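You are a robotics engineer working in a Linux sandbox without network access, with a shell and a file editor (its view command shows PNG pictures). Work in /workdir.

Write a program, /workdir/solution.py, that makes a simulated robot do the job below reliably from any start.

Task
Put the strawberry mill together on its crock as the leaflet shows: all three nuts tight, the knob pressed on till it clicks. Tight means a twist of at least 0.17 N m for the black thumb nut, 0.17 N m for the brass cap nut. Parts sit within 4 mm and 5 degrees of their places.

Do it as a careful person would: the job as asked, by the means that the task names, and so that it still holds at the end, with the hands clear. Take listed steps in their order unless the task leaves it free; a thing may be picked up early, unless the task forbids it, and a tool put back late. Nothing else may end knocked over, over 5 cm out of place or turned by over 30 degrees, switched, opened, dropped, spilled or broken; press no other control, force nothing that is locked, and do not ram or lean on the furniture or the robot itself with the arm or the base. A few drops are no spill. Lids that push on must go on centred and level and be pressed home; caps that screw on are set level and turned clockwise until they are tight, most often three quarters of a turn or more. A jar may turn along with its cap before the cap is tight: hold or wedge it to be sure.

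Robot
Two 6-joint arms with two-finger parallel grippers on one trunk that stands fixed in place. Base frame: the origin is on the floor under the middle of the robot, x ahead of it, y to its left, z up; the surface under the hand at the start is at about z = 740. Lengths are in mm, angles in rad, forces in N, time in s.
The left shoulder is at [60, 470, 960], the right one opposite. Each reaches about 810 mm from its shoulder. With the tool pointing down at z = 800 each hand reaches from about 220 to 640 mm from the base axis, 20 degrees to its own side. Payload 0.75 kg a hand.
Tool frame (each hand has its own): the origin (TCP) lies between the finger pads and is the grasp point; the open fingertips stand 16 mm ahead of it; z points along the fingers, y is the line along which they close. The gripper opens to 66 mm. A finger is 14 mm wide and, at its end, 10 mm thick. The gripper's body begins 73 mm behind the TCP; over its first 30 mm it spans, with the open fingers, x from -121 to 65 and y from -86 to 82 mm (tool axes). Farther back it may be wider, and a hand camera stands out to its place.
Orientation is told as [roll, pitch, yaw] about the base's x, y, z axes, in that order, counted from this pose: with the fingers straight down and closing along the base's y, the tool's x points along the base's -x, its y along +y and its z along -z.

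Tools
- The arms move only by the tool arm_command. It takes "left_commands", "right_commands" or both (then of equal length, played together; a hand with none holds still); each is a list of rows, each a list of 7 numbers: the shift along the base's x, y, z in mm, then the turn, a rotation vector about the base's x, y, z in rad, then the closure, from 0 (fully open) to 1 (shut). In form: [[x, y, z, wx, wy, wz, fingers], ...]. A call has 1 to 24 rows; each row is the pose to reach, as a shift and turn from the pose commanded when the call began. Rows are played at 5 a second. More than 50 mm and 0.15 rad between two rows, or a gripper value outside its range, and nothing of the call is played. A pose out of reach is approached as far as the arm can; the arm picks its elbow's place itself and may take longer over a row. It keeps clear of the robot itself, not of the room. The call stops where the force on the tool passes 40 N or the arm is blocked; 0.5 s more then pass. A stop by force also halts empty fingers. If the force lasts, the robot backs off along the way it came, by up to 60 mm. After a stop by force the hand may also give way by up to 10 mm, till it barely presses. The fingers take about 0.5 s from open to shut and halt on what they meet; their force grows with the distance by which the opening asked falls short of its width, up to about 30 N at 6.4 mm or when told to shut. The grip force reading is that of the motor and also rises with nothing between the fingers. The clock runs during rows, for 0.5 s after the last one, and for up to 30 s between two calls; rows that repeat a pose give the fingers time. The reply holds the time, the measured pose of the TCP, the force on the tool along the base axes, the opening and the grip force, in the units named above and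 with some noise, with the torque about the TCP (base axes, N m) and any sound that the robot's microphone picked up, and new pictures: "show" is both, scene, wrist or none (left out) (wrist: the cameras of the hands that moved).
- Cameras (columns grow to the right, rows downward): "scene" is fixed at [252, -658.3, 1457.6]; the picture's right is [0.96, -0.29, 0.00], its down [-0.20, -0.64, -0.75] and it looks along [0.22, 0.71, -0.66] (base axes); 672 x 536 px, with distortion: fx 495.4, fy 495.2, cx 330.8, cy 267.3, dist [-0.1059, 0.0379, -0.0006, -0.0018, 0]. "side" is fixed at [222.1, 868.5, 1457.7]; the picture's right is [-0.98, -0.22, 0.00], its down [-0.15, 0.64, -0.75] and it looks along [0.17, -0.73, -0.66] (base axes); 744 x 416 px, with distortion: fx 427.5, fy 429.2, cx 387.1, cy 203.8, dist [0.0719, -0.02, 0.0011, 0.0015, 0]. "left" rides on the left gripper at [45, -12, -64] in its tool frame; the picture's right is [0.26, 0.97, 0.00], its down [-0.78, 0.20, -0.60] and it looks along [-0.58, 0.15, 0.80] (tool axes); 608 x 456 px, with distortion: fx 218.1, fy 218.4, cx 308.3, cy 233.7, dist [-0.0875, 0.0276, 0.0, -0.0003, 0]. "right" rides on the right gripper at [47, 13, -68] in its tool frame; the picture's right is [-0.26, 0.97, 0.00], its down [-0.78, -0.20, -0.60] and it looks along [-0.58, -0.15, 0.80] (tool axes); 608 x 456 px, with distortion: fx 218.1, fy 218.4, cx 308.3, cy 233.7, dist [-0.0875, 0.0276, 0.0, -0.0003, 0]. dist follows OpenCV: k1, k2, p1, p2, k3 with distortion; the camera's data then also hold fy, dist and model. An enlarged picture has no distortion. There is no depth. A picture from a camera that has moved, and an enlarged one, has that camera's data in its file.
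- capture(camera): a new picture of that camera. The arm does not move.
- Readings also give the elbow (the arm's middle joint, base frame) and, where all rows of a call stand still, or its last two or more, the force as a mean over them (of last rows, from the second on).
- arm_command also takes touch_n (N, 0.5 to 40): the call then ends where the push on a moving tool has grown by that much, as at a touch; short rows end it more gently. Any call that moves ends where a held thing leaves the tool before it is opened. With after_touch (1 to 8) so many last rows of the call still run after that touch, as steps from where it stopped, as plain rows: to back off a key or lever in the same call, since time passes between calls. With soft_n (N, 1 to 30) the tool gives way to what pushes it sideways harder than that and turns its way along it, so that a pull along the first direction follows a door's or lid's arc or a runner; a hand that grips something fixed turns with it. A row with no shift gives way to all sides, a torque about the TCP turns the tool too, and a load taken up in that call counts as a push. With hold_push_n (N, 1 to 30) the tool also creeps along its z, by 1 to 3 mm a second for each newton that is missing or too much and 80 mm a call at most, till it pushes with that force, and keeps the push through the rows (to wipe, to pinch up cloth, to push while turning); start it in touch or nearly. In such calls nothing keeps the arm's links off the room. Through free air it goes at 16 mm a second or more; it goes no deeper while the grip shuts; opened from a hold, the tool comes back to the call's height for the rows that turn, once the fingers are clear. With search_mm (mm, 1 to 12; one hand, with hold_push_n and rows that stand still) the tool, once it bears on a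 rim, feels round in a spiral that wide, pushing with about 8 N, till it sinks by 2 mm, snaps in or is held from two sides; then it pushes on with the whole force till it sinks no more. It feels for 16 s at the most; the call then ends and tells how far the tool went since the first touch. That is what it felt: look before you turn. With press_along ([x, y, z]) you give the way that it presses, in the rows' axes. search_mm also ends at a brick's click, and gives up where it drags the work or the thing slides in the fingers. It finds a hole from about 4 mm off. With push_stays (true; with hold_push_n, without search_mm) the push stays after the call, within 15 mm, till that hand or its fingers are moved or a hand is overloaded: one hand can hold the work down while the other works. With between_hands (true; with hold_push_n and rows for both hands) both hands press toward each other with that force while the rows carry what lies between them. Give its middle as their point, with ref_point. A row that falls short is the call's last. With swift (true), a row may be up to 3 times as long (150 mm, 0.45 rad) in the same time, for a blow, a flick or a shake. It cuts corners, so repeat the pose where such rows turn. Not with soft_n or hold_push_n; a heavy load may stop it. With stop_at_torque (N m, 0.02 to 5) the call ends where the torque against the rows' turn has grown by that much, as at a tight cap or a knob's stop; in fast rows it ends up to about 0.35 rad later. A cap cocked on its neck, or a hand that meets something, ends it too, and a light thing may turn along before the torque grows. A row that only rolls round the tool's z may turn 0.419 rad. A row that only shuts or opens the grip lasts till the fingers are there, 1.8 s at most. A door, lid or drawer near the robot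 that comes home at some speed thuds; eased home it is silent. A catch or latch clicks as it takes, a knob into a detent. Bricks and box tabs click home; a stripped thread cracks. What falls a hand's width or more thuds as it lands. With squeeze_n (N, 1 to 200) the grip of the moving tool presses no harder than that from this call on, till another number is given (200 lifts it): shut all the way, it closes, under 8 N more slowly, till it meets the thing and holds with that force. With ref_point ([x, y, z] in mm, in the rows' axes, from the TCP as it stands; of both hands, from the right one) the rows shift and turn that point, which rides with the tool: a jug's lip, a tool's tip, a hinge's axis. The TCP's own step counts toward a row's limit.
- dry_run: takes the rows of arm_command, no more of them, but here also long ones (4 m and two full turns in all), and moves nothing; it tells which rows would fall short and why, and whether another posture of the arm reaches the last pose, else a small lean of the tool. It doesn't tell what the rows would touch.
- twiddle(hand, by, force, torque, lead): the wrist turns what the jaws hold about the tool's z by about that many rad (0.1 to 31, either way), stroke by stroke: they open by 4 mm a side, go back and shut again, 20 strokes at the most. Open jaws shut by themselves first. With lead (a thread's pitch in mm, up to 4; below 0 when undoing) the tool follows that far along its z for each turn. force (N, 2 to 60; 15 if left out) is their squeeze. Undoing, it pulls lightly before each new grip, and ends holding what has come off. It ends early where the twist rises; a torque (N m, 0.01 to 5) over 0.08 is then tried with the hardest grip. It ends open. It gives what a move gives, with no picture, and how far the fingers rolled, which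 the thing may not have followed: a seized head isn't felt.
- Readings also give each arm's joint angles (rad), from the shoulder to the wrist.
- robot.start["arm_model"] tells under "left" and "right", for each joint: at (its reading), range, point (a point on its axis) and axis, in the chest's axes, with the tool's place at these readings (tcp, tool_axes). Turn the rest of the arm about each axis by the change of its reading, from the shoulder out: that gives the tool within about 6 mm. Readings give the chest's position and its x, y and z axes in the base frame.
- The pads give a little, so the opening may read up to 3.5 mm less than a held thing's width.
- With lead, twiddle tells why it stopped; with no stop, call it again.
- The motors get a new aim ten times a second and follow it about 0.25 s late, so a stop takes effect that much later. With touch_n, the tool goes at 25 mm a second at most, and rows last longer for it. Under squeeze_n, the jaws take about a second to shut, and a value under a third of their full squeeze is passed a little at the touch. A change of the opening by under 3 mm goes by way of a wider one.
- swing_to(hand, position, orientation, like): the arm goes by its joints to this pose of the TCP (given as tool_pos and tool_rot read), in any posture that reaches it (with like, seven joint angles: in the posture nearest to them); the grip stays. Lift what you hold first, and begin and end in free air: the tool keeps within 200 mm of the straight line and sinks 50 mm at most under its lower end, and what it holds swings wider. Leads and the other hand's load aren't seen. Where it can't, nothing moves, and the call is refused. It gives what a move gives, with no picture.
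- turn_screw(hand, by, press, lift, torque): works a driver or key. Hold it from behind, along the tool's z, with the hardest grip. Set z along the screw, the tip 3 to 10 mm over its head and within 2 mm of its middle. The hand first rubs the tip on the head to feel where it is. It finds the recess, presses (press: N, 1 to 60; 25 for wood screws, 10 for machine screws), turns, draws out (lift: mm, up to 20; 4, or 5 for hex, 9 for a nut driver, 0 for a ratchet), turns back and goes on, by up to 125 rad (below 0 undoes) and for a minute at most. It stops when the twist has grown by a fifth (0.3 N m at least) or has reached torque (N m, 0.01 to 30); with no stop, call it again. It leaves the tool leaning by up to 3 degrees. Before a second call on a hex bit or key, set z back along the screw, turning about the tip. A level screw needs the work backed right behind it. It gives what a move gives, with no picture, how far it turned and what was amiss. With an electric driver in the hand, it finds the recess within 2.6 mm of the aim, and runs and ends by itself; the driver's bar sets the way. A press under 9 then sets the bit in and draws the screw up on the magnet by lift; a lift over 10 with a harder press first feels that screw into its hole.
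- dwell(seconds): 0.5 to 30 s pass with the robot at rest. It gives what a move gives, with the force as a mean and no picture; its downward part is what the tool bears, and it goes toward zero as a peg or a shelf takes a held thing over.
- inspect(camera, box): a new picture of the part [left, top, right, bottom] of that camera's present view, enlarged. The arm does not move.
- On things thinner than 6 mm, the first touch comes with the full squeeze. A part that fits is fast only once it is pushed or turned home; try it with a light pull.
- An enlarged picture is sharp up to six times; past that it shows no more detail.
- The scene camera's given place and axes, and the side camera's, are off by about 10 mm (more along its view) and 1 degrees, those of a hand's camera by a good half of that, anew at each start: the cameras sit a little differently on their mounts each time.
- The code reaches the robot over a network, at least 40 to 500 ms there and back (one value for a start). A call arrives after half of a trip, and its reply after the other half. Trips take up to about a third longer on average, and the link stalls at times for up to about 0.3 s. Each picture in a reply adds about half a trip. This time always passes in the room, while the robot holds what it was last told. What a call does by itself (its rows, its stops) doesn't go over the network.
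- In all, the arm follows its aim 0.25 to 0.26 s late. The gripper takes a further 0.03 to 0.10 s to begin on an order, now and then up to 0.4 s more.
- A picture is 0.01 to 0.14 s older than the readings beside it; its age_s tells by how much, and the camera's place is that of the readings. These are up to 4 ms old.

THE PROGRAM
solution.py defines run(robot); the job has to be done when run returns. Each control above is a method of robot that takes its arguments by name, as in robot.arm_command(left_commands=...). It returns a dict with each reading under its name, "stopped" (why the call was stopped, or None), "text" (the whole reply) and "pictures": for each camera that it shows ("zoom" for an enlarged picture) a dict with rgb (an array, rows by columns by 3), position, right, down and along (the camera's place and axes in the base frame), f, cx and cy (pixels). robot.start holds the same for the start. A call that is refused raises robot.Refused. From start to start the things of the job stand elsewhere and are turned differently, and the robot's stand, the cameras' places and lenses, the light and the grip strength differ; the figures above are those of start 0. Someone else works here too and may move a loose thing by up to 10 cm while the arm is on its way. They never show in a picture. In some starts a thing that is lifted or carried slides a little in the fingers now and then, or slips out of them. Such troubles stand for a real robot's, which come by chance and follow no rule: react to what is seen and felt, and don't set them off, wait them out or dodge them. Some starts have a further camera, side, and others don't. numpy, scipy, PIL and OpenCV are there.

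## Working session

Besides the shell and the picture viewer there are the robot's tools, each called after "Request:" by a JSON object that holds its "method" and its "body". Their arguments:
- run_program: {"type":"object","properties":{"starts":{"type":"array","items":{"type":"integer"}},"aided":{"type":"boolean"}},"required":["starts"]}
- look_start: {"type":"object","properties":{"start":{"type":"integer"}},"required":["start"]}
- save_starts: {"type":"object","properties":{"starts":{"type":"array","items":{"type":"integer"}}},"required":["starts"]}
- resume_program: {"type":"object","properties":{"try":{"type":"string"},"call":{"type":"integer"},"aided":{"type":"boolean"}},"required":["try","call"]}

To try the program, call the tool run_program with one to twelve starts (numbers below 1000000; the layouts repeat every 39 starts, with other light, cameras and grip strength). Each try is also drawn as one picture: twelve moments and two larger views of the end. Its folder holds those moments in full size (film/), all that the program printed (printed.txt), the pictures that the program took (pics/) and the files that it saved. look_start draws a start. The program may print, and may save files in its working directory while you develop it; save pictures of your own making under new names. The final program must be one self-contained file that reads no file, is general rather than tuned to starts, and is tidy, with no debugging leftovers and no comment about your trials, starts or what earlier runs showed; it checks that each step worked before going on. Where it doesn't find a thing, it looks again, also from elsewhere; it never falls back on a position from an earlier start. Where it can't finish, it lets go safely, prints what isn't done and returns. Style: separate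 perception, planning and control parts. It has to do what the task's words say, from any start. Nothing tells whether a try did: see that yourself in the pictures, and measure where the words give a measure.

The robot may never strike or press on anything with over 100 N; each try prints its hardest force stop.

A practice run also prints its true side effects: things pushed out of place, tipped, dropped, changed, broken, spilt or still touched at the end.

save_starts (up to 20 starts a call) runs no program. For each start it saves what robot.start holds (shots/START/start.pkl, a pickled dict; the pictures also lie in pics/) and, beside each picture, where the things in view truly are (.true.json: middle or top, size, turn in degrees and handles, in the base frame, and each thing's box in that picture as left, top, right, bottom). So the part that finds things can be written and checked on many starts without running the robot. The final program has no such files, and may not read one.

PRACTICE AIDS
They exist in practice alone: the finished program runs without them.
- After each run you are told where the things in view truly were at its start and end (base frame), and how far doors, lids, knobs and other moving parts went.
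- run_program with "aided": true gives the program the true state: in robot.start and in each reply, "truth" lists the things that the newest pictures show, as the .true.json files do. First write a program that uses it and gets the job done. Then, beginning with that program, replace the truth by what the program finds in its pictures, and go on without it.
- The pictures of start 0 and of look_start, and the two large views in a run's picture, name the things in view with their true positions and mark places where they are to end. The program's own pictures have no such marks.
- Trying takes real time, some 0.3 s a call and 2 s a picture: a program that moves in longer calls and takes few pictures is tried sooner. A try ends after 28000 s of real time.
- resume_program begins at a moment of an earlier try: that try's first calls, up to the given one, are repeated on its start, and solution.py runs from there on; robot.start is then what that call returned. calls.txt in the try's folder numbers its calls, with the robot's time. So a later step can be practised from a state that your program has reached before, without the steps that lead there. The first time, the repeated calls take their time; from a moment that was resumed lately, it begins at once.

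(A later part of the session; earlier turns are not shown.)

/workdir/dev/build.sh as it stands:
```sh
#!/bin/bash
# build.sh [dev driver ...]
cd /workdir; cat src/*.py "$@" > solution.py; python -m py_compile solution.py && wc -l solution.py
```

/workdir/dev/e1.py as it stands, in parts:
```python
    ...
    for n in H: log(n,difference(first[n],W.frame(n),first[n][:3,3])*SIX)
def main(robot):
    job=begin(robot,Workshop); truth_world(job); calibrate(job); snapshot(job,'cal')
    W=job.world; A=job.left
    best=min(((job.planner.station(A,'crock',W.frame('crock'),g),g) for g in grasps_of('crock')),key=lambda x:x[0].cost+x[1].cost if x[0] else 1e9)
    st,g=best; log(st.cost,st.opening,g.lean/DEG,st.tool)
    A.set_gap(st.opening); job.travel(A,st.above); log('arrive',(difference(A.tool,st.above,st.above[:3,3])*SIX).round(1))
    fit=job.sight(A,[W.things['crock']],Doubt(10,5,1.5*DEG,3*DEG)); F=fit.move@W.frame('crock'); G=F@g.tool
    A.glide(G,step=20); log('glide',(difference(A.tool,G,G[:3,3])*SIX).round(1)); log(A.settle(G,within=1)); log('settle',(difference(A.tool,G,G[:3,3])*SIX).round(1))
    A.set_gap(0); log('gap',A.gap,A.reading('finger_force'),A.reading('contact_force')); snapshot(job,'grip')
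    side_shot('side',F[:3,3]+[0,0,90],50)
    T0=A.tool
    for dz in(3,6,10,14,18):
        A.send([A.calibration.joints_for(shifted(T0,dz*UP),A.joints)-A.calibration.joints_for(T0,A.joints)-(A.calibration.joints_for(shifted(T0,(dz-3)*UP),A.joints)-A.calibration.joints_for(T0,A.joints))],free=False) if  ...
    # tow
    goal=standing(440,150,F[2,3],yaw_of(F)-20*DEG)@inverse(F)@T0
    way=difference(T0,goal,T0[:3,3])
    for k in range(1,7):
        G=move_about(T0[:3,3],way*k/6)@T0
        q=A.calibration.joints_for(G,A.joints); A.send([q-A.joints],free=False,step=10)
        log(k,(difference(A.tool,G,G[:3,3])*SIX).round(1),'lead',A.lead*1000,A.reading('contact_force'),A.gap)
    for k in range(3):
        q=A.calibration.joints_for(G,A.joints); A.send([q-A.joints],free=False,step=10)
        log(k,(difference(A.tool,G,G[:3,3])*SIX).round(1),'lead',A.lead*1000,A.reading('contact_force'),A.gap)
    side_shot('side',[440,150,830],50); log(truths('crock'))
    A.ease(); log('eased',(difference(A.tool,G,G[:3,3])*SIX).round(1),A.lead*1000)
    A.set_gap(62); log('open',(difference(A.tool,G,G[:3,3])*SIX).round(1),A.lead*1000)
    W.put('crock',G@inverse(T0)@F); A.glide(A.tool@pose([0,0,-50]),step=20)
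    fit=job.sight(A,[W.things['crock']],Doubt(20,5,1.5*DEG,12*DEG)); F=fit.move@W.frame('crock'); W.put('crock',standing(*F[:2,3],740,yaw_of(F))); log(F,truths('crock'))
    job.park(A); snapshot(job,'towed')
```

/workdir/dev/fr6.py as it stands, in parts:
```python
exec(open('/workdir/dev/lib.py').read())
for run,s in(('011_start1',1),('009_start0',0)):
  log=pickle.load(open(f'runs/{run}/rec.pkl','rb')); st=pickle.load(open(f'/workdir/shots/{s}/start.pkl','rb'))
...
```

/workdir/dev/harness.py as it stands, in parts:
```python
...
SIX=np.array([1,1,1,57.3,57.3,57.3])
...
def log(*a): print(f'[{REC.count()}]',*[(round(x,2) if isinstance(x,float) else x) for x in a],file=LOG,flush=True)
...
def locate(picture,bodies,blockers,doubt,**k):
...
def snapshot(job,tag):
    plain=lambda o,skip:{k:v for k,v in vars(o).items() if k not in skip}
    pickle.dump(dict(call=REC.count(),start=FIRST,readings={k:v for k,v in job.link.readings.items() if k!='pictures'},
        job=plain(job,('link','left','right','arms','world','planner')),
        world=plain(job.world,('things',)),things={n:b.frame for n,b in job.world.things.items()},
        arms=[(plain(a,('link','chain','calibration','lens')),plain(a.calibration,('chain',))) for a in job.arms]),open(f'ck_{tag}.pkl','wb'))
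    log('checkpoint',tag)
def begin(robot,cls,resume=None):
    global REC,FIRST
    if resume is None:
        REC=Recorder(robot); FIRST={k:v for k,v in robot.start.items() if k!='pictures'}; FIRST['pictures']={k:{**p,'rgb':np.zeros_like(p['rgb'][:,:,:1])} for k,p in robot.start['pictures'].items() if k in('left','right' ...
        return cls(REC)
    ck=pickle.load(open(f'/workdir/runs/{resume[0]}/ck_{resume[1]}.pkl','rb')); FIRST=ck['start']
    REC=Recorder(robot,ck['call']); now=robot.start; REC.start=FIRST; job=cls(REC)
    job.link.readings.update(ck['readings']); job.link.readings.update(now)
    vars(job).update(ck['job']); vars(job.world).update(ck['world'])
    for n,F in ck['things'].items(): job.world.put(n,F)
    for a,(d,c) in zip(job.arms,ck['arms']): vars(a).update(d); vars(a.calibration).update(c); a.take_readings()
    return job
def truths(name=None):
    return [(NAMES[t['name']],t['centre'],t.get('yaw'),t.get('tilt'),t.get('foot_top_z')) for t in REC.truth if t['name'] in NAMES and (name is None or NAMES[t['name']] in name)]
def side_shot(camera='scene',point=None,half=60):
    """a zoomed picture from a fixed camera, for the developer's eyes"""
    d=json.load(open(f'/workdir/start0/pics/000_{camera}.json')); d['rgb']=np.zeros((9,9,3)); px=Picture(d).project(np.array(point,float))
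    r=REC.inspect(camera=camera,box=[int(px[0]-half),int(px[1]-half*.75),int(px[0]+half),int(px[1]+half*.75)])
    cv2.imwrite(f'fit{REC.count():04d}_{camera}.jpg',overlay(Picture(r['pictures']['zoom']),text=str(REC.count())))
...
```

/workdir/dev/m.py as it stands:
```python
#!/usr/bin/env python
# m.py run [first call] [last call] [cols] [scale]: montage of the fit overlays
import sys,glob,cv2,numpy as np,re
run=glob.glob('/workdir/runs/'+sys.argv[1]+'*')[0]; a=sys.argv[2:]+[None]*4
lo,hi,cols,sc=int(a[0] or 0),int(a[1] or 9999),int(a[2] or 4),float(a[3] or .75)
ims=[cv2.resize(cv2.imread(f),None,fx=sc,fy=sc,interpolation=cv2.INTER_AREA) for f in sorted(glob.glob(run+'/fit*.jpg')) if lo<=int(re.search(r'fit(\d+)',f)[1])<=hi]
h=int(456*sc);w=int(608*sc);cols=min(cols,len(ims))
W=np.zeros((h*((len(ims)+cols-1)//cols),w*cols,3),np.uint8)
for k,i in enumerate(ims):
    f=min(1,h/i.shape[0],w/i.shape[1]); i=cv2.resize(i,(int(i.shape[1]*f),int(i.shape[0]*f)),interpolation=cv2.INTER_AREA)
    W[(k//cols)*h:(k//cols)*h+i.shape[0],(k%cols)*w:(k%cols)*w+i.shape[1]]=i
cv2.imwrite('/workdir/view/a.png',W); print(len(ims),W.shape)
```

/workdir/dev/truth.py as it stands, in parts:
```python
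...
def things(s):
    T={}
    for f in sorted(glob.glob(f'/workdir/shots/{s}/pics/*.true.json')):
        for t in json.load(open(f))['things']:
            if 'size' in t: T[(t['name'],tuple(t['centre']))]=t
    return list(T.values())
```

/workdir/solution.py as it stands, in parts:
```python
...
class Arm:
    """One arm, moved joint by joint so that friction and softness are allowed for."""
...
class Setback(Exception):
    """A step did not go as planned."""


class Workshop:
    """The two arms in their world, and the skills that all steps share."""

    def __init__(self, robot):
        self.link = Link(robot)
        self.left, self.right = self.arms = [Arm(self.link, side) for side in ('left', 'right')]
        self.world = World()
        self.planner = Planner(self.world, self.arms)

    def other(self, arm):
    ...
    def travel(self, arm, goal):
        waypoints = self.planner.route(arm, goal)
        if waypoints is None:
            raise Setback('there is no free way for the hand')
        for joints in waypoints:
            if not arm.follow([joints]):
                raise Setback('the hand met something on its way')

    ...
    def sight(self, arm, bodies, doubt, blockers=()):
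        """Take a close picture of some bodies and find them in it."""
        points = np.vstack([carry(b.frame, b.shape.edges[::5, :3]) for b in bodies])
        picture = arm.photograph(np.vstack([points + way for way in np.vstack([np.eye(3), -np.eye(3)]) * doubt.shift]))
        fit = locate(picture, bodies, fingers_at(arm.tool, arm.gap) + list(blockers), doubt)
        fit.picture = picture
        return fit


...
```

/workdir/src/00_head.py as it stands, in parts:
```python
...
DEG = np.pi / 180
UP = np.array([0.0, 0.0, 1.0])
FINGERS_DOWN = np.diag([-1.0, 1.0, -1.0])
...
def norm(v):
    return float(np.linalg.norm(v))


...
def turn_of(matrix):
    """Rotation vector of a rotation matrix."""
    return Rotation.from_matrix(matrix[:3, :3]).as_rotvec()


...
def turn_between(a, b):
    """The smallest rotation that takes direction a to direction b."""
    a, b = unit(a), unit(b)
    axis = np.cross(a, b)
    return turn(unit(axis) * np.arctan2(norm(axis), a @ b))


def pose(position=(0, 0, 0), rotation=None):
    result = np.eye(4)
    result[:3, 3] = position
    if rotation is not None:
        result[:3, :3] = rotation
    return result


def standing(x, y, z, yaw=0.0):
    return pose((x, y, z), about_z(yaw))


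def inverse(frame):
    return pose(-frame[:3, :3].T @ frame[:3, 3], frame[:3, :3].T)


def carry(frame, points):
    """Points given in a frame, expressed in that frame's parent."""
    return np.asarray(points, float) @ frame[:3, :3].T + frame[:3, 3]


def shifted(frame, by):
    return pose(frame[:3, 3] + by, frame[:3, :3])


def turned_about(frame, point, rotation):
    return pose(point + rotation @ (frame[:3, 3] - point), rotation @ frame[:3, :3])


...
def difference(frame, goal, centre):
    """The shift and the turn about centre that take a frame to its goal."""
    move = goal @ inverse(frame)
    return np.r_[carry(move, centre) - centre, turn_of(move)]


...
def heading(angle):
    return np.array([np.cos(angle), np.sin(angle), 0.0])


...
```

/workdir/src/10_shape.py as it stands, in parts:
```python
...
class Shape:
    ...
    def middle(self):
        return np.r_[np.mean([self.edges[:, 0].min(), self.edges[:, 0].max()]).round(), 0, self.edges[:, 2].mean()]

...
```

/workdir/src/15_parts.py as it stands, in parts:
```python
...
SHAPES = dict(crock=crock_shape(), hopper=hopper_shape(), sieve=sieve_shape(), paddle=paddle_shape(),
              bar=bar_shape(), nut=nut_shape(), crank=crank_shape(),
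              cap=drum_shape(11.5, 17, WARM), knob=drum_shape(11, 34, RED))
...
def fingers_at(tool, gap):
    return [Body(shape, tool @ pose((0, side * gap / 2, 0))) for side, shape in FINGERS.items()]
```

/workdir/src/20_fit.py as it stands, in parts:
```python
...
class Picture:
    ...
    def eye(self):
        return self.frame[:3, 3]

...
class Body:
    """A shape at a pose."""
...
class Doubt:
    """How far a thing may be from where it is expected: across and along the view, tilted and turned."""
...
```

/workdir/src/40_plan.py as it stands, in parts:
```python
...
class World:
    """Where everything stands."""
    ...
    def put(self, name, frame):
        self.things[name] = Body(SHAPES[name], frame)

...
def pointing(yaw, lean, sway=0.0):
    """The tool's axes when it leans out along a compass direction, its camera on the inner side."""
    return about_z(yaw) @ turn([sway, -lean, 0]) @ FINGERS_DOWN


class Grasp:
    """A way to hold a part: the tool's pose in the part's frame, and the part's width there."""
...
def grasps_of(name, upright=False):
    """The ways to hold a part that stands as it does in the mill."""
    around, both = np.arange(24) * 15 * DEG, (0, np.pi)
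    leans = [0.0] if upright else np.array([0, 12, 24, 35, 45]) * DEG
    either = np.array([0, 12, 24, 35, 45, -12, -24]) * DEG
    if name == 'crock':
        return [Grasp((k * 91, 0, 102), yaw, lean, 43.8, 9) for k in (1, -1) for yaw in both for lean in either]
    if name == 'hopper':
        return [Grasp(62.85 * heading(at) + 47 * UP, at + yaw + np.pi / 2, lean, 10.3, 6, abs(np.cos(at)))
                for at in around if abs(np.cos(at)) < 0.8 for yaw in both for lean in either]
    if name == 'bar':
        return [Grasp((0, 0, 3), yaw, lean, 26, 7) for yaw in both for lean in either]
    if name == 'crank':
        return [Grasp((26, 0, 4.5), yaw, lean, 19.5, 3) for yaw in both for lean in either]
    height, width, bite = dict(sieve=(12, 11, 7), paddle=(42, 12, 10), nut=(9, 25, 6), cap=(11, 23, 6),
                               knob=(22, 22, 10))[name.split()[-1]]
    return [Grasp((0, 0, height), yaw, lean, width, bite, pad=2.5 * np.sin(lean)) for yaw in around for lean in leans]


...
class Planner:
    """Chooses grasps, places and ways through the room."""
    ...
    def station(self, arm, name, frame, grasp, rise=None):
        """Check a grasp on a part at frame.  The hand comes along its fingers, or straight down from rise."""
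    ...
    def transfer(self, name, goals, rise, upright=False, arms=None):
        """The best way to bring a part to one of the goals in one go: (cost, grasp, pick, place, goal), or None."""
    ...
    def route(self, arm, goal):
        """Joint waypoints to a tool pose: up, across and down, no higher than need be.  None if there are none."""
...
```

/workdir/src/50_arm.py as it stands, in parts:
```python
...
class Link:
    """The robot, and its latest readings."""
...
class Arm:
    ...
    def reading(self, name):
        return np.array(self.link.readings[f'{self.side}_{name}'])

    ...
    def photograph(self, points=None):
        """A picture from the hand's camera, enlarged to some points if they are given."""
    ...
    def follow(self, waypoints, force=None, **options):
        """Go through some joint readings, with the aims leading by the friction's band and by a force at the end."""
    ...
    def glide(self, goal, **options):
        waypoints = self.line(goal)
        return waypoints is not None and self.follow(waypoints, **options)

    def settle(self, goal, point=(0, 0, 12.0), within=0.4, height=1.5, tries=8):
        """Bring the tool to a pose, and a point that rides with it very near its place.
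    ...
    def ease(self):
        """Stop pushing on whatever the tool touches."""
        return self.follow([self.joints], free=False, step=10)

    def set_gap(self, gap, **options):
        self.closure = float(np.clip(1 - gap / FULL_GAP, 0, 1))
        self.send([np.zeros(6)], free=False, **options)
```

View /workdir/view/a.png

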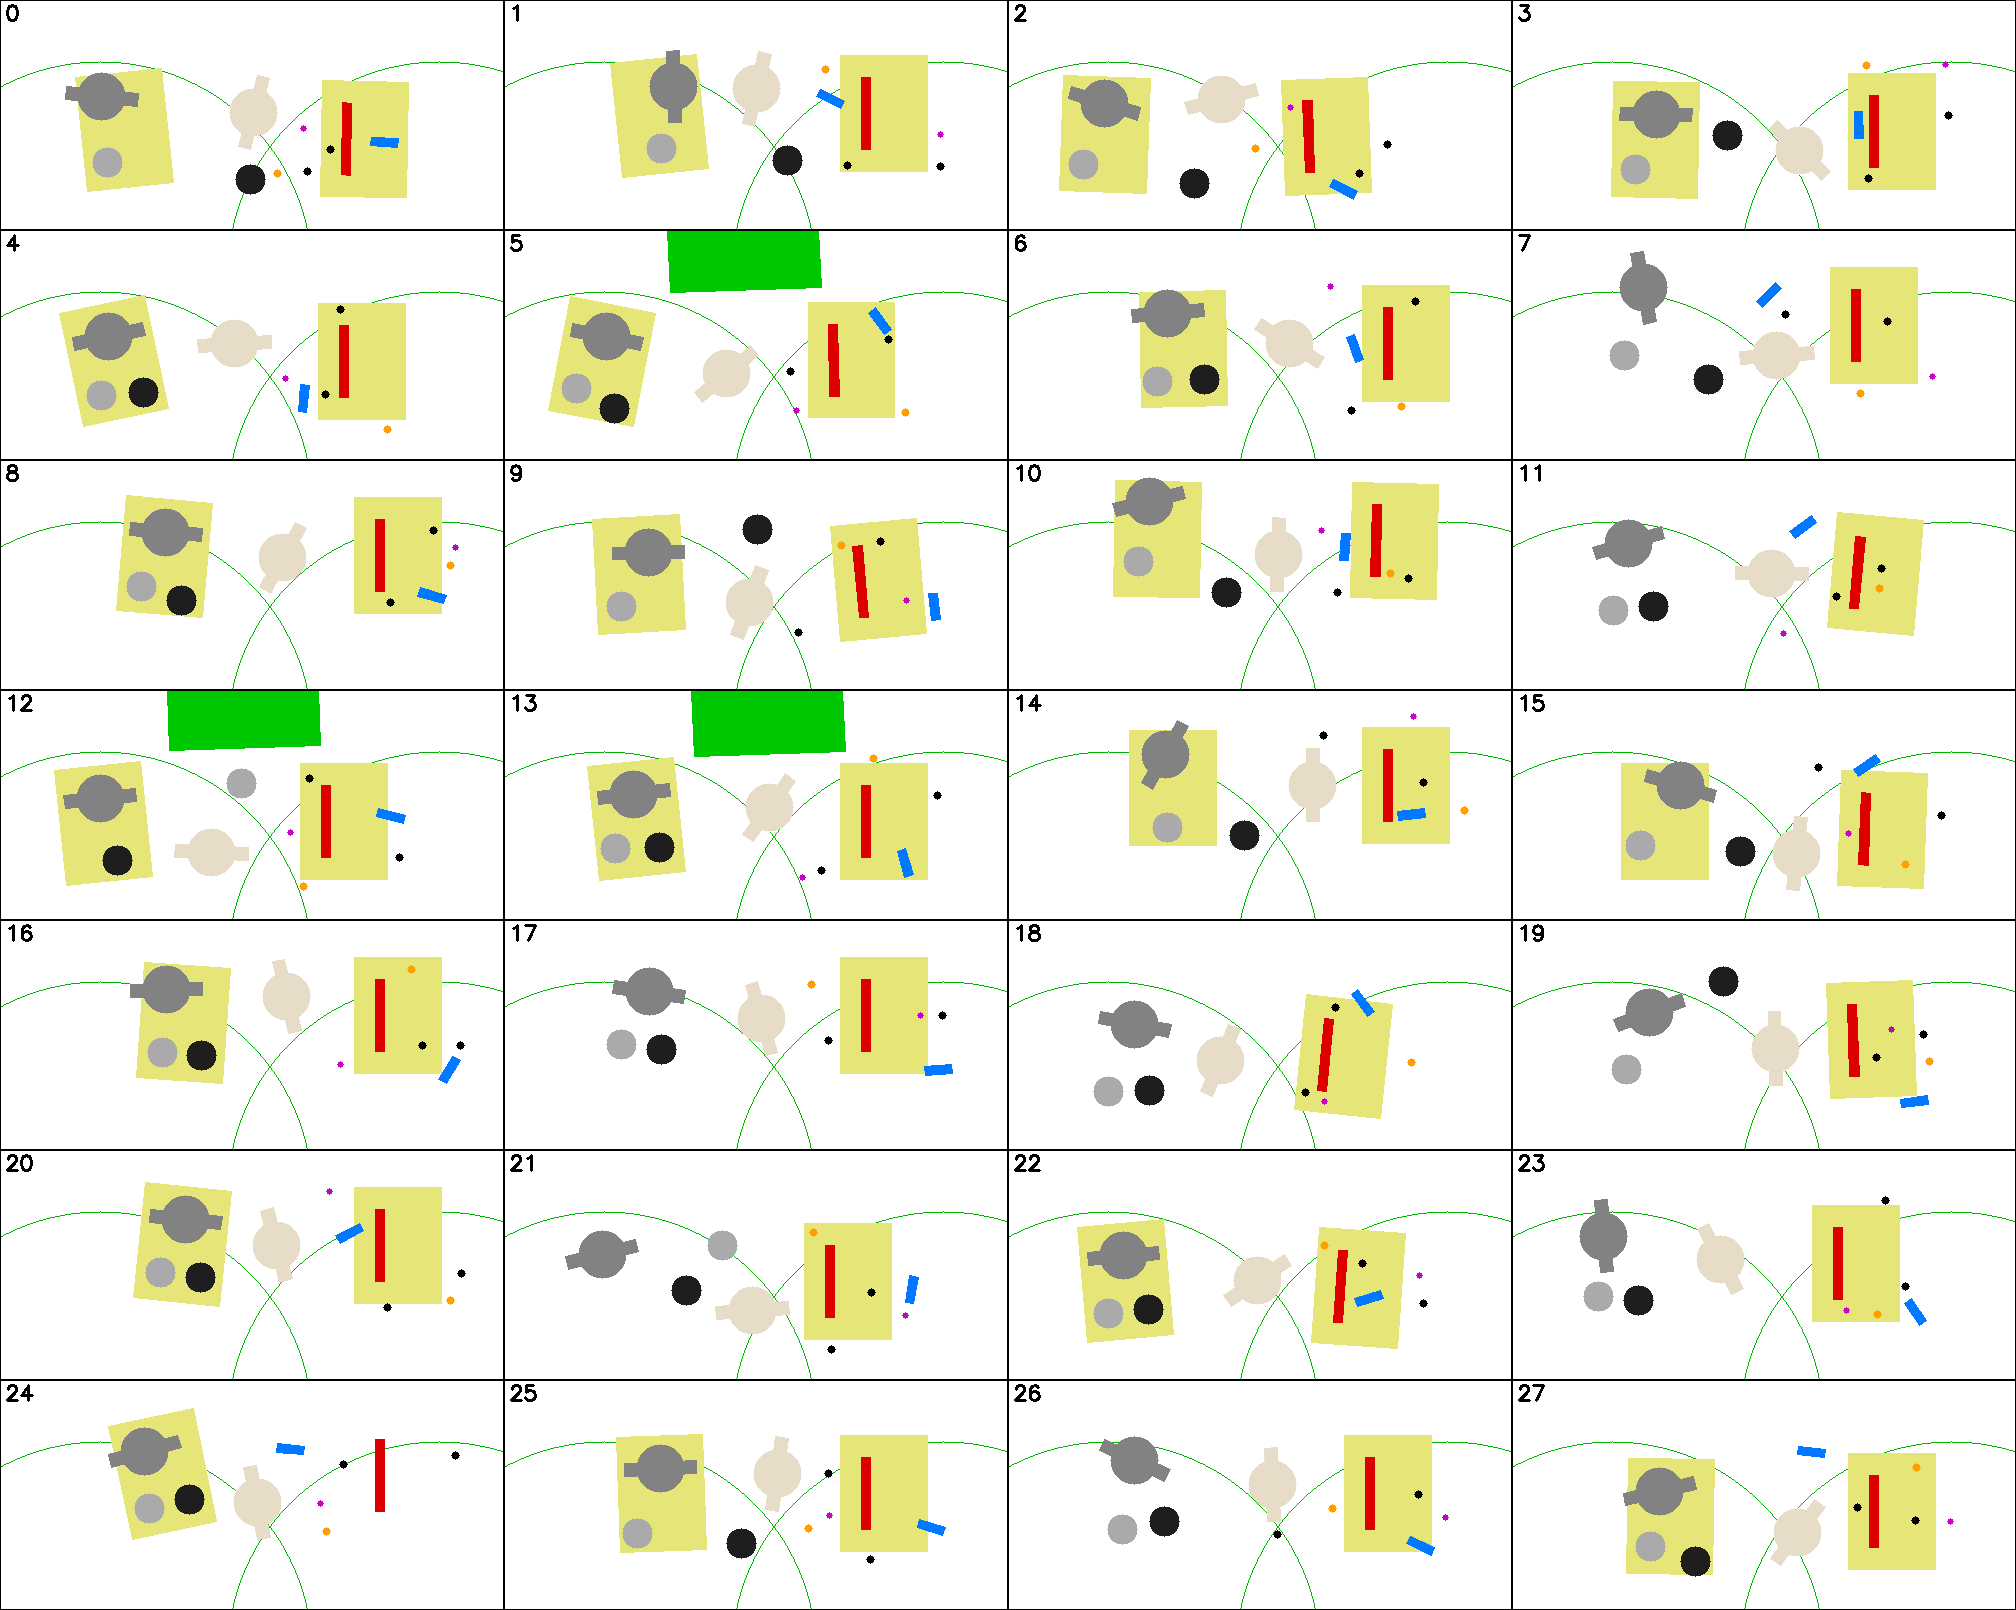

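```bash
cd /workdir; cat > src/60_job.py <<'E'


# =============================================================================
# Skills
# =============================================================================

class Setback(Exception):
    """A step did not go as planned."""


def levelled(name, frame):
    """The pose of a part that is known to stand upright, about the same middle."""
    return turned_about(frame, carry(frame, SHAPES[name].middle), turn_between(frame[:3, 2], UP))


class Workshop:
    """The two arms in their world, and the skills that all steps share."""

    def __init__(self, robot):
        self.link = Link(robot)
        self.left, self.right = self.arms = [Arm(self.link, side) for side in ('left', 'right')]
        self.world = World()
        self.planner = Planner(self.world, self.arms)

    def other(self, arm):
        return self.right if arm is self.left else self.left

    def travel(self, arm, goal):
        waypoints = self.planner.route(arm, goal)
        if waypoints is None:
            raise Setback('there is no free way for the hand')
        for joints in waypoints:
            if not arm.follow([joints]):
                raise Setback('the hand met something on its way')

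    def park(self, arm):
        outward = 0.1 * np.sign(arm.shoulder[1])
        rest = pose(arm.shoulder + 260 * heading(outward) + 50 * UP, pointing(outward, 0.1))
        if norm(arm.tool[:3, 3] - rest[:3, 3]) > 40:
            self.travel(arm, rest)

    def sight(self, arm, bodies, doubt, blockers=(), picture=None):
        """Take a close picture of some bodies and find them in it."""
        if picture is None:
            points = np.vstack([carry(b.frame, b.shape.edges[::5, :3]) for b in bodies])
            picture = arm.photograph(np.vstack([points + way for way in np.vstack([np.eye(3), -np.eye(3)]) * doubt.shift]))
        fit = locate(picture, bodies, fingers_at(arm.tool, arm.gap) + list(blockers), doubt)
        fit.picture = picture
        return fit

    def pick(self, name, grasp, station):
        arm = station.arm
        self.park(self.other(arm))
        arm.set_gap(station.opening)
        self.travel(arm, station.above)
        frame = self.world.frame(name)
        for doubt, back in ((Doubt(12, 6, 2 * DEG, 5 * DEG), 14), (Doubt(4, 3, 1 * DEG, 2 * DEG), 0)):
            fit = self.sight(arm, [Body(SHAPES[name], frame)], doubt)
            if fit.score < 0.3:
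                raise Setback(f'the {name} is not where it was')
            frame = levelled(name, fit.move @ frame)
            goal = frame @ grasp.tool @ pose((0, 0, -back))
            arm.settle(goal, within=1.5 if back else 0.8, height=3 if back else 1.5)
            log('at', back, (difference(arm.tool, goal, goal[:3, 3]) * SIX).round(1))
        before = arm.tool
        arm.set_gap(0)
        log('shut', arm.gap, grasp.width, (difference(before, arm.tool, goal[:3, 3]) * SIX).round(1))
        if not -4.5 < arm.gap - grasp.width < 2.5:
            raise Setback(f'the fingers missed the {name}')
        arm.held, arm.grip = name, inverse(arm.tool) @ frame
        del self.world.things[name]
        arm.glide(shifted(arm.tool, 25 * UP), step=15)
        self.check_grip(arm, Doubt(4, 3, 5 * DEG, 5 * DEG))

    def check_grip(self, arm, doubt):
        tool = arm.tool
        fit = self.sight(arm, [Body(SHAPES[arm.held], tool @ arm.grip)], doubt)
        if fit.score < 0.3:
            raise Setback(f'the {arm.held} is not in the fingers')
        arm.grip = inverse(arm.tool) @ fit.move @ tool @ arm.grip
        log('grip', arm.gap, arm.grip[:3, 3], turn_of(arm.grip @ FINGERS_DOWN4) / DEG)

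    def release(self, arm, opening):
        name, frame = arm.held, arm.tool @ arm.grip
        arm.ease()
        arm.set_gap(opening)
        arm.held = None
        self.world.put(name, frame)
        arm.glide(shifted(arm.tool, 12 * UP) @ pose((0, 0, -20)), step=15)
FINGERS_DOWN4 = pose((0, 0, 0), FINGERS_DOWN)
E
cat > dev/e4.py <<'E'
exec(open('/workdir/dev/e1.py').read().split('def main')[0])
SEATS=dict(hopper=('crock',pose((0,0,60.8))),sieve=('hopper',pose((0,0,2.9))),paddle=('sieve',pose((0,0,3))),bar=('hopper',pose((0,0,48.6))))
def goals_for(job,name):
    base,rel=SEATS[name]; F=job.world.frame(base)@rel
    n=2 if name in('hopper','bar') else 24
    return [F@standing(0,0,0,k*2*np.pi/n) for k in range(n)]
def err(A,seat): 
    F=A.tool@A.grip; return (difference(seat,F,seat[:3,3])*SIX).round(1)
def mill_look(job,A,mill,doubt):
    W=job.world; held=[Body(SHAPES[A.held],A.tool@A.grip)] if A.held else []
    fit=job.sight(A,[W.things[n] for n in mill],doubt,held)
    for n in mill: W.put(n,fit.move@W.frame(n))
    return fit.move
def fetch(job,name,mill,rise):
    t=time.process_time(); plan=job.planner.transfer(name,goals_for(job,name),rise); cost,g,pick,place,goal=plan; A=pick.arm
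    log('plan',name,A.side,cost,g.lean/DEG,pick.opening,place.opening,time.process_time()-t,g.tool[:3,3])
    job.pick(name,g,pick)
    job.travel(A,shifted(goal,rise*UP)@inverse(A.grip))
    job.check_grip(A,Doubt(4,3,5*DEG,5*DEG))
    goal=mill_look(job,A,mill,Doubt(8,5,1*DEG,2*DEG))@goal
    return A,goal,place
def lower(job,A,goal,heights,point=None):
    for h in heights:
        A.glide(shifted(goal,h*UP)@inverse(A.grip),step=8,free=False); log('down',h,err(A,goal),A.reading('contact_force'))
def main(robot):
    job=begin(robot,Workshop,('009_start0','towed')); W=job.world
    W.put('crock',standing(438,152,740,146*DEG))
    A,goal,place=fetch(job,'hopper',['crock'],60); snapshot(job,'hopper_above')
    A.settle(shifted(goal,14*UP)@inverse(A.grip),A.grip[:3,3],1); log(err(A,goal))
    job.check_grip(A,Doubt(3,2,2*DEG,2*DEG)); goal=mill_look(job,A,['crock'],Doubt(4,3,1*DEG,2*DEG))@goal
    A.settle(shifted(goal,9*UP)@inverse(A.grip),A.grip[:3,3],0.7); log(err(A,goal))
    lower(job,A,goal,(4,1,-2))
    side_shot('side',goal[:3,3]+[0,0,40],50)
    job.release(A,place.opening); log(truths(['hopper','crock']))
    mill_look(job,A,['hopper'],Doubt(4,3,2*DEG,2*DEG)); mill_look(job,A,['crock'],Doubt(4,3,1*DEG,2*DEG))
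    log('rel',difference(np.eye(4),inverse(W.frame('crock'))@W.frame('hopper'),np.zeros(3))*SIX, A.friction.band*1000)
    snapshot(job,'hopper')
    A,goal,place=fetch(job,'sieve',['crock','hopper'],62); snapshot(job,'sieve_above')
    A.settle(shifted(goal,14*UP)@inverse(A.grip),A.grip[:3,3],1); log(err(A,goal))
    job.check_grip(A,Doubt(3,2,2*DEG,2*DEG)); goal=mill_look(job,A,['hopper'],Doubt(4,3,1*DEG,2*DEG))@goal
    A.settle(shifted(goal,8*UP)@inverse(A.grip),A.grip[:3,3],0.7); log(err(A,goal))
    lower(job,A,goal,(3,0,-3))
    job.release(A,place.opening); log(truths(['hopper','sieve']))
    mill_look(job,A,['hopper'],Doubt(4,3,2*DEG,2*DEG)); mill_look(job,A,['sieve'],Doubt(4,3,1*DEG,2*DEG))
    log('rel',difference(np.eye(4),inverse(W.frame('hopper'))@W.frame('sieve'),np.zeros(3))*SIX, A.friction.band*1000)
    snapshot(job,'sieve')
E
python - <<'E'
p='/workdir/dev/harness.py'; s=open(p).read()
s=s.replace("arms=[(plain(a,('link','chain','calibration','lens')),plain(a.calibration,('chain',))) for a in job.arms]","arms=[(plain(a,('link','chain','calibration','lens','friction')),plain(a.calibration,('chain',))) for a in job.arms],friction=[vars(a.friction) for a in job.arms]")
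s=s.replace("    return job\ndef truths","    for a,f in zip(job.arms,ck.get('friction',())): vars(a.friction).update(f)\n    return job\ndef truths")
open(p,'w').write(s)
E
dev/build.sh dev/harness.py dev/e4.py; ls runs/009_start0/calls.txt; tail -3 runs/009_start0/calls.txt
```

```text
1637 solution.py
runs/009_start0/calls.txt
81 175.8 s arm_command
82 176.2 s inspect
83 180.2 s arm_command
```

Request:
{"method": "resume_program", "body": {"try": "009_start0", "call": 83, "aided": true}}

```text
start 0: the program ran to its end; ended at 193 s after 11 calls; force stops 0; side effects: bm hopper is still touched; picture: runs/013_start0/film.png
truly, at the start (base frame, mm): stoneware crock middle [507.0, 45.0, 795.0], turned 165.0 degrees; mill hopper middle [552.0, 467.0, 775.0], turned -95.0 degrees; sieve disc middle [369.0, 451.0, 754.0], turned 96.0 degrees; mill paddle middle [322.0, 53.0, 773.0], turned -3.0 degrees; red bridge bar middle [434.0, -213.0, 759.0], turned -1.0 degrees; mill crank middle [425.0, -318.0, 757.0], turned -93.0 degrees; black thumb nut middle [344.0, -103.0, 747.0], turned -62.0 degrees; black thumb nut middle [404.0, -167.0, 751.0], turned 153.0 degrees; brass cap nut middle [337.0, -21.0, 748.0], turned 6.0 degrees; red crank knob middle [462.0, -93.0, 757.0], turned -96.0 degrees; yellow hopper tray middle [459.0, 405.0, 749.0], turned -84.0 degrees; yellow crank tray middle [433.0, -263.0, 748.0], turned -91.0 degrees
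truly, at the end (base frame, mm): stoneware crock middle [442.0, 155.0, 795.0], turned 146.0 degrees; mill hopper middle [546.0, 472.0, 785.0], turned -91.0 degrees; sieve disc middle [369.0, 451.0, 754.0], turned 96.0 degrees; mill paddle middle [322.0, 53.0, 773.0], turned -3.0 degrees; red bridge bar middle [434.0, -213.0, 759.0], turned -1.0 degrees; mill crank middle [425.0, -318.0, 757.0], turned -93.0 degrees; black thumb nut middle [344.0, -103.0, 747.0], turned -62.0 degrees; black thumb nut middle [404.0, -167.0, 751.0], turned 153.0 degrees; brass cap nut middle [337.0, -21.0, 748.0], turned 6.0 degrees; red crank knob middle [462.0, -93.0, 757.0], turned -96.0 degrees; yellow hopper tray middle [459.0, 405.0, 749.0], turned -84.0 degrees; green napkin middle [764.0, 541.0, 755.0]; yellow crank tray middle [433.0, -263.0, 748.0], turned -91.0 degrees; teal t-shirt middle [514.0, 880.0, 742.0]
Traceback (most recent call last):
  File "solution.py", line 1589, in run
    try: main(robot)
         ~~~~^^^^^^^
  File "solution.py", line 1619, in main
    A,goal,place=fetch(job,'hopper',['crock'],60); snapshot(job,'hopper_above')
                 ~~~~~^^^^^^^^^^^^^^^^^^^^^^^^^^^
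  File "solution.py", line 1608, in fetch
    job.pick(name,g,pick)
    ~~~~~~~~^^^^^^^^^^^^^
  File "solution.py", line 1493, in pick
    self.check_grip(arm, Doubt(4, 3, 5 * DEG, 5 * DEG))
    ~~~~~~~~~~~~~~~^^^^^^^^^^^^^^^^^^^^^^^^^^^^^^^^^^^^
  File "solution.py", line 1499, in check_grip
    raise Setback(f'the {arm.held} is not in the fingers')
<run_path>.Setback: the hopper is not in the fingers
```

```bash
cd /workdir; cat runs/013_start0/log.txt | head -20 | cut -c1-200; python dev/m.py 013 0 999 3 1
```

```text
[83] plan hopper left 0.18 0.0 32.3 32.3 0.88 [ -2.5  -62.85  57.  ]
[86] locate hopper 0.81 400 [-0.2  0.1 -0.4  0.  -0.1  0. ] 0.28
[88] at 14 [ 1.1 -0.3  0.2  0.1 -0.4 -0.3]
[89] locate hopper 0.75 400 [ 0.   0.  -0.1  0.  -0.   0. ] 0.27
[91] at 0 [ 0.2  0.1 -0.1 -0.3  0.3 -0. ]
[92] shut 11.5 10.3 [ 0.5 -0.4  0.1 -0.1 -0.1 -0.1]
[94] locate hopper 0.16 400 [-1.9  4.3 -9.9 -0.3  8.7  0.6] 0.45
[94] Traceback (most recent call last):
  File "solution.py", line 1589, in run
    try: main(robot)
         ~~~~^^^^^^^
  File "solution.py", line 1619, in main
    A,goal,place=fetch(job,'hopper',['crock'],60); snapshot(job,'hopper_above')
                 ~~~~~^^^^^^^^^^^^^^^^^^^^^^^^^^^
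  File "solution.py", line 1608, in fetch
    job.pick(name,g,pick)
    ~~~~~~~~^^^^^^^^^^^^^
  File "solution.py", line 1493, in pick
    self.check_grip(arm, Doubt(4, 3, 5 * DEG, 5 * DEG))
    ~~~~~~~~~~~~~~~^^^^^^^^^^^^^^^^^^^^^^^^^^^^^^^^^^^^
3 (456, 1824, 3)
```

View /workdir/view/a.png

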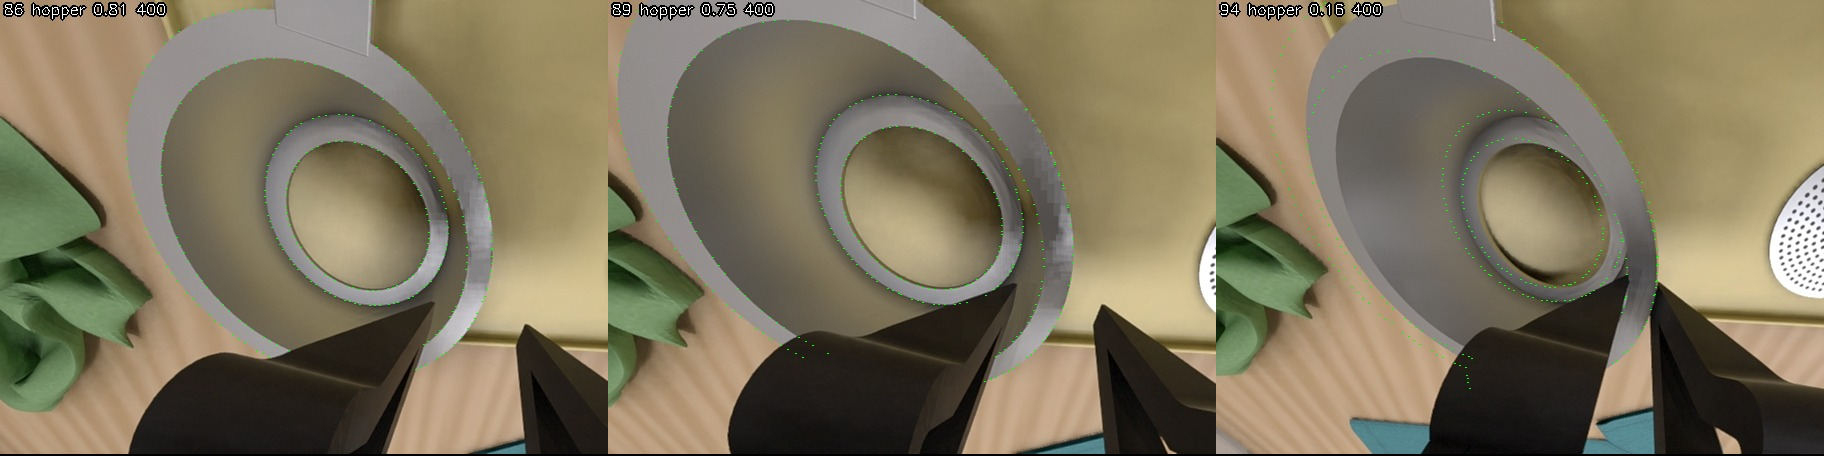

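View /workdir/runs/013_start0/film.png

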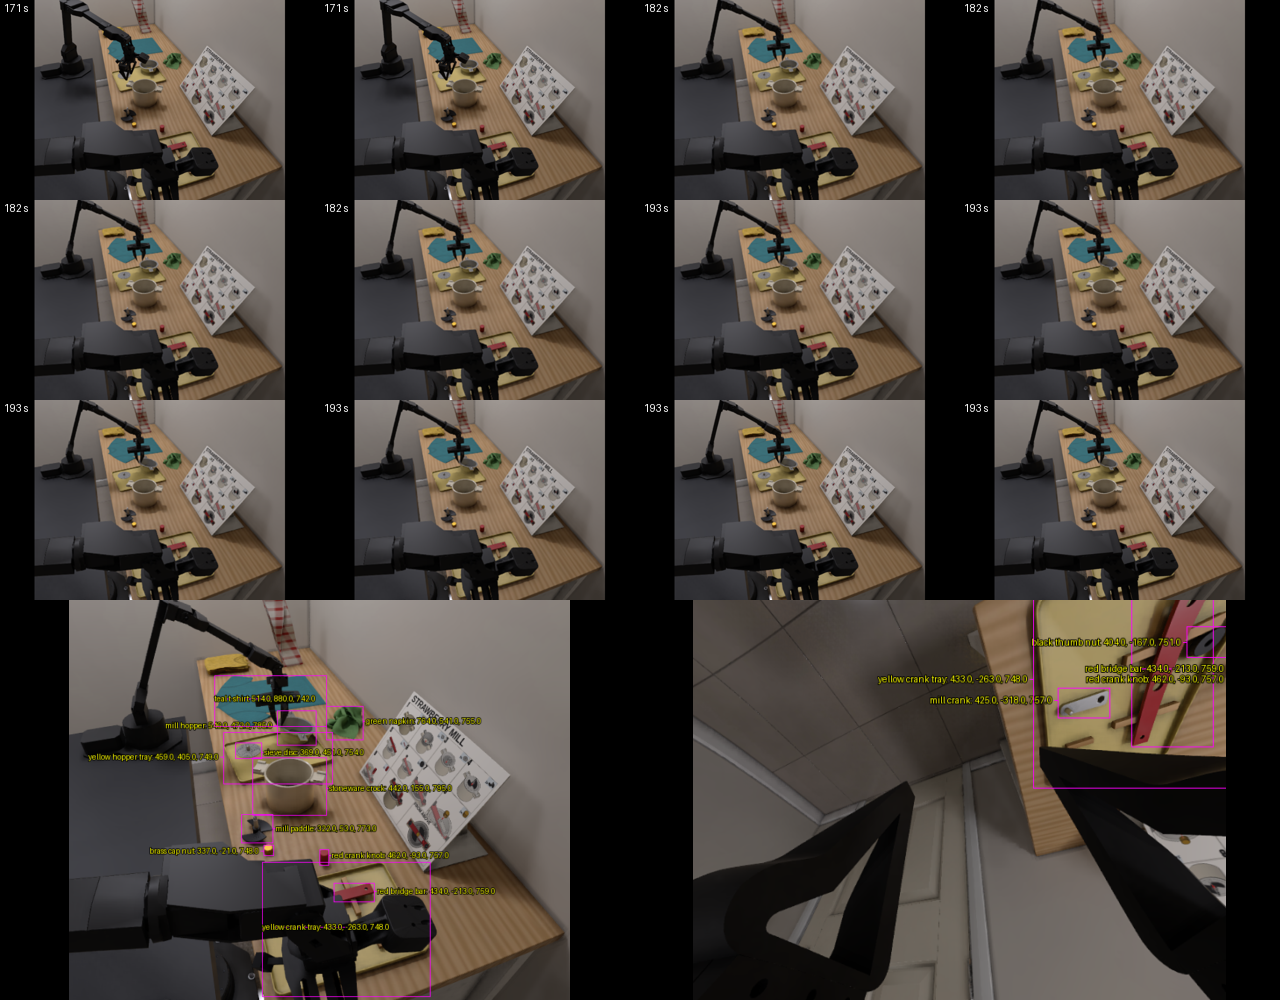

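```bash
cd /workdir; python - <<'E'
p='src/40_plan.py'; s=open(p).read()
a=s.index("        return [Grasp(62.85"); b=s.index("    if name == 'bar'")
s=s[:a]+"        return [Grasp((k * 78.1, 0, 47), yaw + np.pi / 2, lean, 43.4, 4) for k in (1, -1) for yaw in both for lean in either]\n"+s[b:]
open(p,'w').write(s)
p='src/60_job.py'; s=open(p).read()
s=s.replace("""        if fit.score < 0.3:
            raise Setback(f'the {arm.held} is not in""","""        if fit.score < 0.4:
            fit = self.sight(arm, [Body(SHAPES[arm.held], tool @ arm.grip)], Doubt(15, 10, 20 * DEG, 8 * DEG), picture=fit.picture)
        if fit.score < 0.3:
            raise Setback(f'the {arm.held} is not in""")
open(p,'w').write(s)
E
dev/build.sh dev/harness.py dev/e4.py
```

```text
1638 solution.py
```

Request:
{"method": "resume_program", "body": {"try": "009_start0", "call": 83, "aided": true}}

```text
start 0: the program ran to its end; ended at 203 s after 14 calls; force stops 0; side effects: none; picture: runs/014_start0/film.png
truly, at the start (base frame, mm): stoneware crock middle [507.0, 45.0, 795.0], turned 165.0 degrees; mill hopper middle [552.0, 467.0, 775.0], turned -95.0 degrees; sieve disc middle [369.0, 451.0, 754.0], turned 96.0 degrees; mill paddle middle [322.0, 53.0, 773.0], turned -3.0 degrees; red bridge bar middle [434.0, -213.0, 759.0], turned -1.0 degrees; mill crank middle [425.0, -318.0, 757.0], turned -93.0 degrees; black thumb nut middle [344.0, -103.0, 747.0], turned -62.0 degrees; black thumb nut middle [404.0, -167.0, 751.0], turned 153.0 degrees; brass cap nut middle [337.0, -21.0, 748.0], turned 6.0 degrees; red crank knob middle [462.0, -93.0, 757.0], turned -96.0 degrees; yellow hopper tray middle [459.0, 405.0, 749.0], turned -84.0 degrees; yellow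 crank tray middle [433.0, -263.0, 748.0], turned -91.0 degrees
truly, at the end (base frame, mm): stoneware crock middle [442.0, 155.0, 795.0], turned 146.0 degrees; mill hopper middle [552.0, 475.0, 775.0], turned -96.0 degrees; sieve disc middle [369.0, 451.0, 754.0], turned 96.0 degrees; mill paddle middle [322.0, 53.0, 773.0], turned -3.0 degrees; red bridge bar middle [434.0, -213.0, 759.0], turned -1.0 degrees; mill crank middle [425.0, -318.0, 757.0], turned -93.0 degrees; black thumb nut middle [344.0, -103.0, 747.0], turned -62.0 degrees; black thumb nut middle [404.0, -167.0, 751.0], turned 153.0 degrees; brass cap nut middle [337.0, -21.0, 748.0], turned 6.0 degrees; red crank knob middle [462.0, -93.0, 757.0], turned -96.0 degrees; yellow hopper tray middle [459.0, 405.0, 749.0], turned -84.0 degrees; yellow crank tray middle [433.0, -263.0, 748.0], turned -91.0 degrees
Traceback (most recent call last):
  File "solution.py", line 1590, in run
    try: main(robot)
         ~~~~^^^^^^^
  File "solution.py", line 1620, in main
    A,goal,place=fetch(job,'hopper',['crock'],60); snapshot(job,'hopper_above')
                 ~~~~~^^^^^^^^^^^^^^^^^^^^^^^^^^^
  File "solution.py", line 1611, in fetch
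    job.check_grip(A,Doubt(4,3,5*DEG,5*DEG))
    ~~~~~~~~~~~~~~^^^^^^^^^^^^^^^^^^^^^^^^^^
  File "solution.py", line 1500, in check_grip
    raise Setback(f'the {arm.held} is not in the fingers')
<run_path>.Setback: the hopper is not in the fingers
```

```bash
cd /workdir; cat runs/014_start0/log.txt | head -70 | cut -c1-200; python dev/m.py 014 0 999 5 .66
```

```text
[83] plan hopper left 0.17 0.0 65.4 65.4 0.7 [78.1  2.5 59. ]
[86] locate hopper 0.73 400 [ 0.3 -0.3 -0.2 -0.   0.   0. ] 0.26
[88] at 14 [ 0.8 -0.4 -1.8 -0.1 -0.5  0.4]
[89] locate hopper 0.71 400 [-0.1  0.  -0.1 -0.   0.   0. ] 0.21
[90] at 0 [ 0.3  0.1 -1.3 -0.1  0.2  0.3]
[91] shut 43.2 43.4 [-0.5 -0.2 -0.3  0.   0.2  0.1]
[92] STOPPED arm_command stopped in row 5 (left hand): the held thing left the tool; the commanded pose is now the measured one
[93] locate hopper 0.18 400 [  0.1  -0.5 -12.5  -0.2   3.3   1.9] 0.39
[93] locate hopper 0.72 400 [  1.1   9.4 -24.    0.1  -0.2  -0.8] 1.1
[93] grip 0.0 [ 1.36 88.15 84.09] [-0.21 -0.26 90.54]
[97] locate hopper 0.07 400 [ 1.4 -5.3  3.   2.9 -3.3 -1.9] 0.34
[97] locate hopper 0.09 400 [-13.6  -9.9   8.5  10.6  -5.1   5.9] 1.62
[97] Traceback (most recent call last):
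  File "solution.py", line 1590, in run
    try: main(robot)
         ~~~~^^^^^^^
  File "solution.py", line 1620, in main
    A,goal,place=fetch(job,'hopper',['crock'],60); snapshot(job,'hopper_above')
                 ~~~~~^^^^^^^^^^^^^^^^^^^^^^^^^^^
  File "solution.py", line 1611, in fetch
    job.check_grip(A,Doubt(4,3,5*DEG,5*DEG))
    ~~~~~~~~~~~~~~^^^^^^^^^^^^^^^^^^^^^^^^^^
  File "solution.py", line 1500, in check_grip
    raise Setback(f'the {arm.held} is not in the fingers')
<run_path>.Setback: the hopper is not in the fingers

6 (600, 2005, 3)
```

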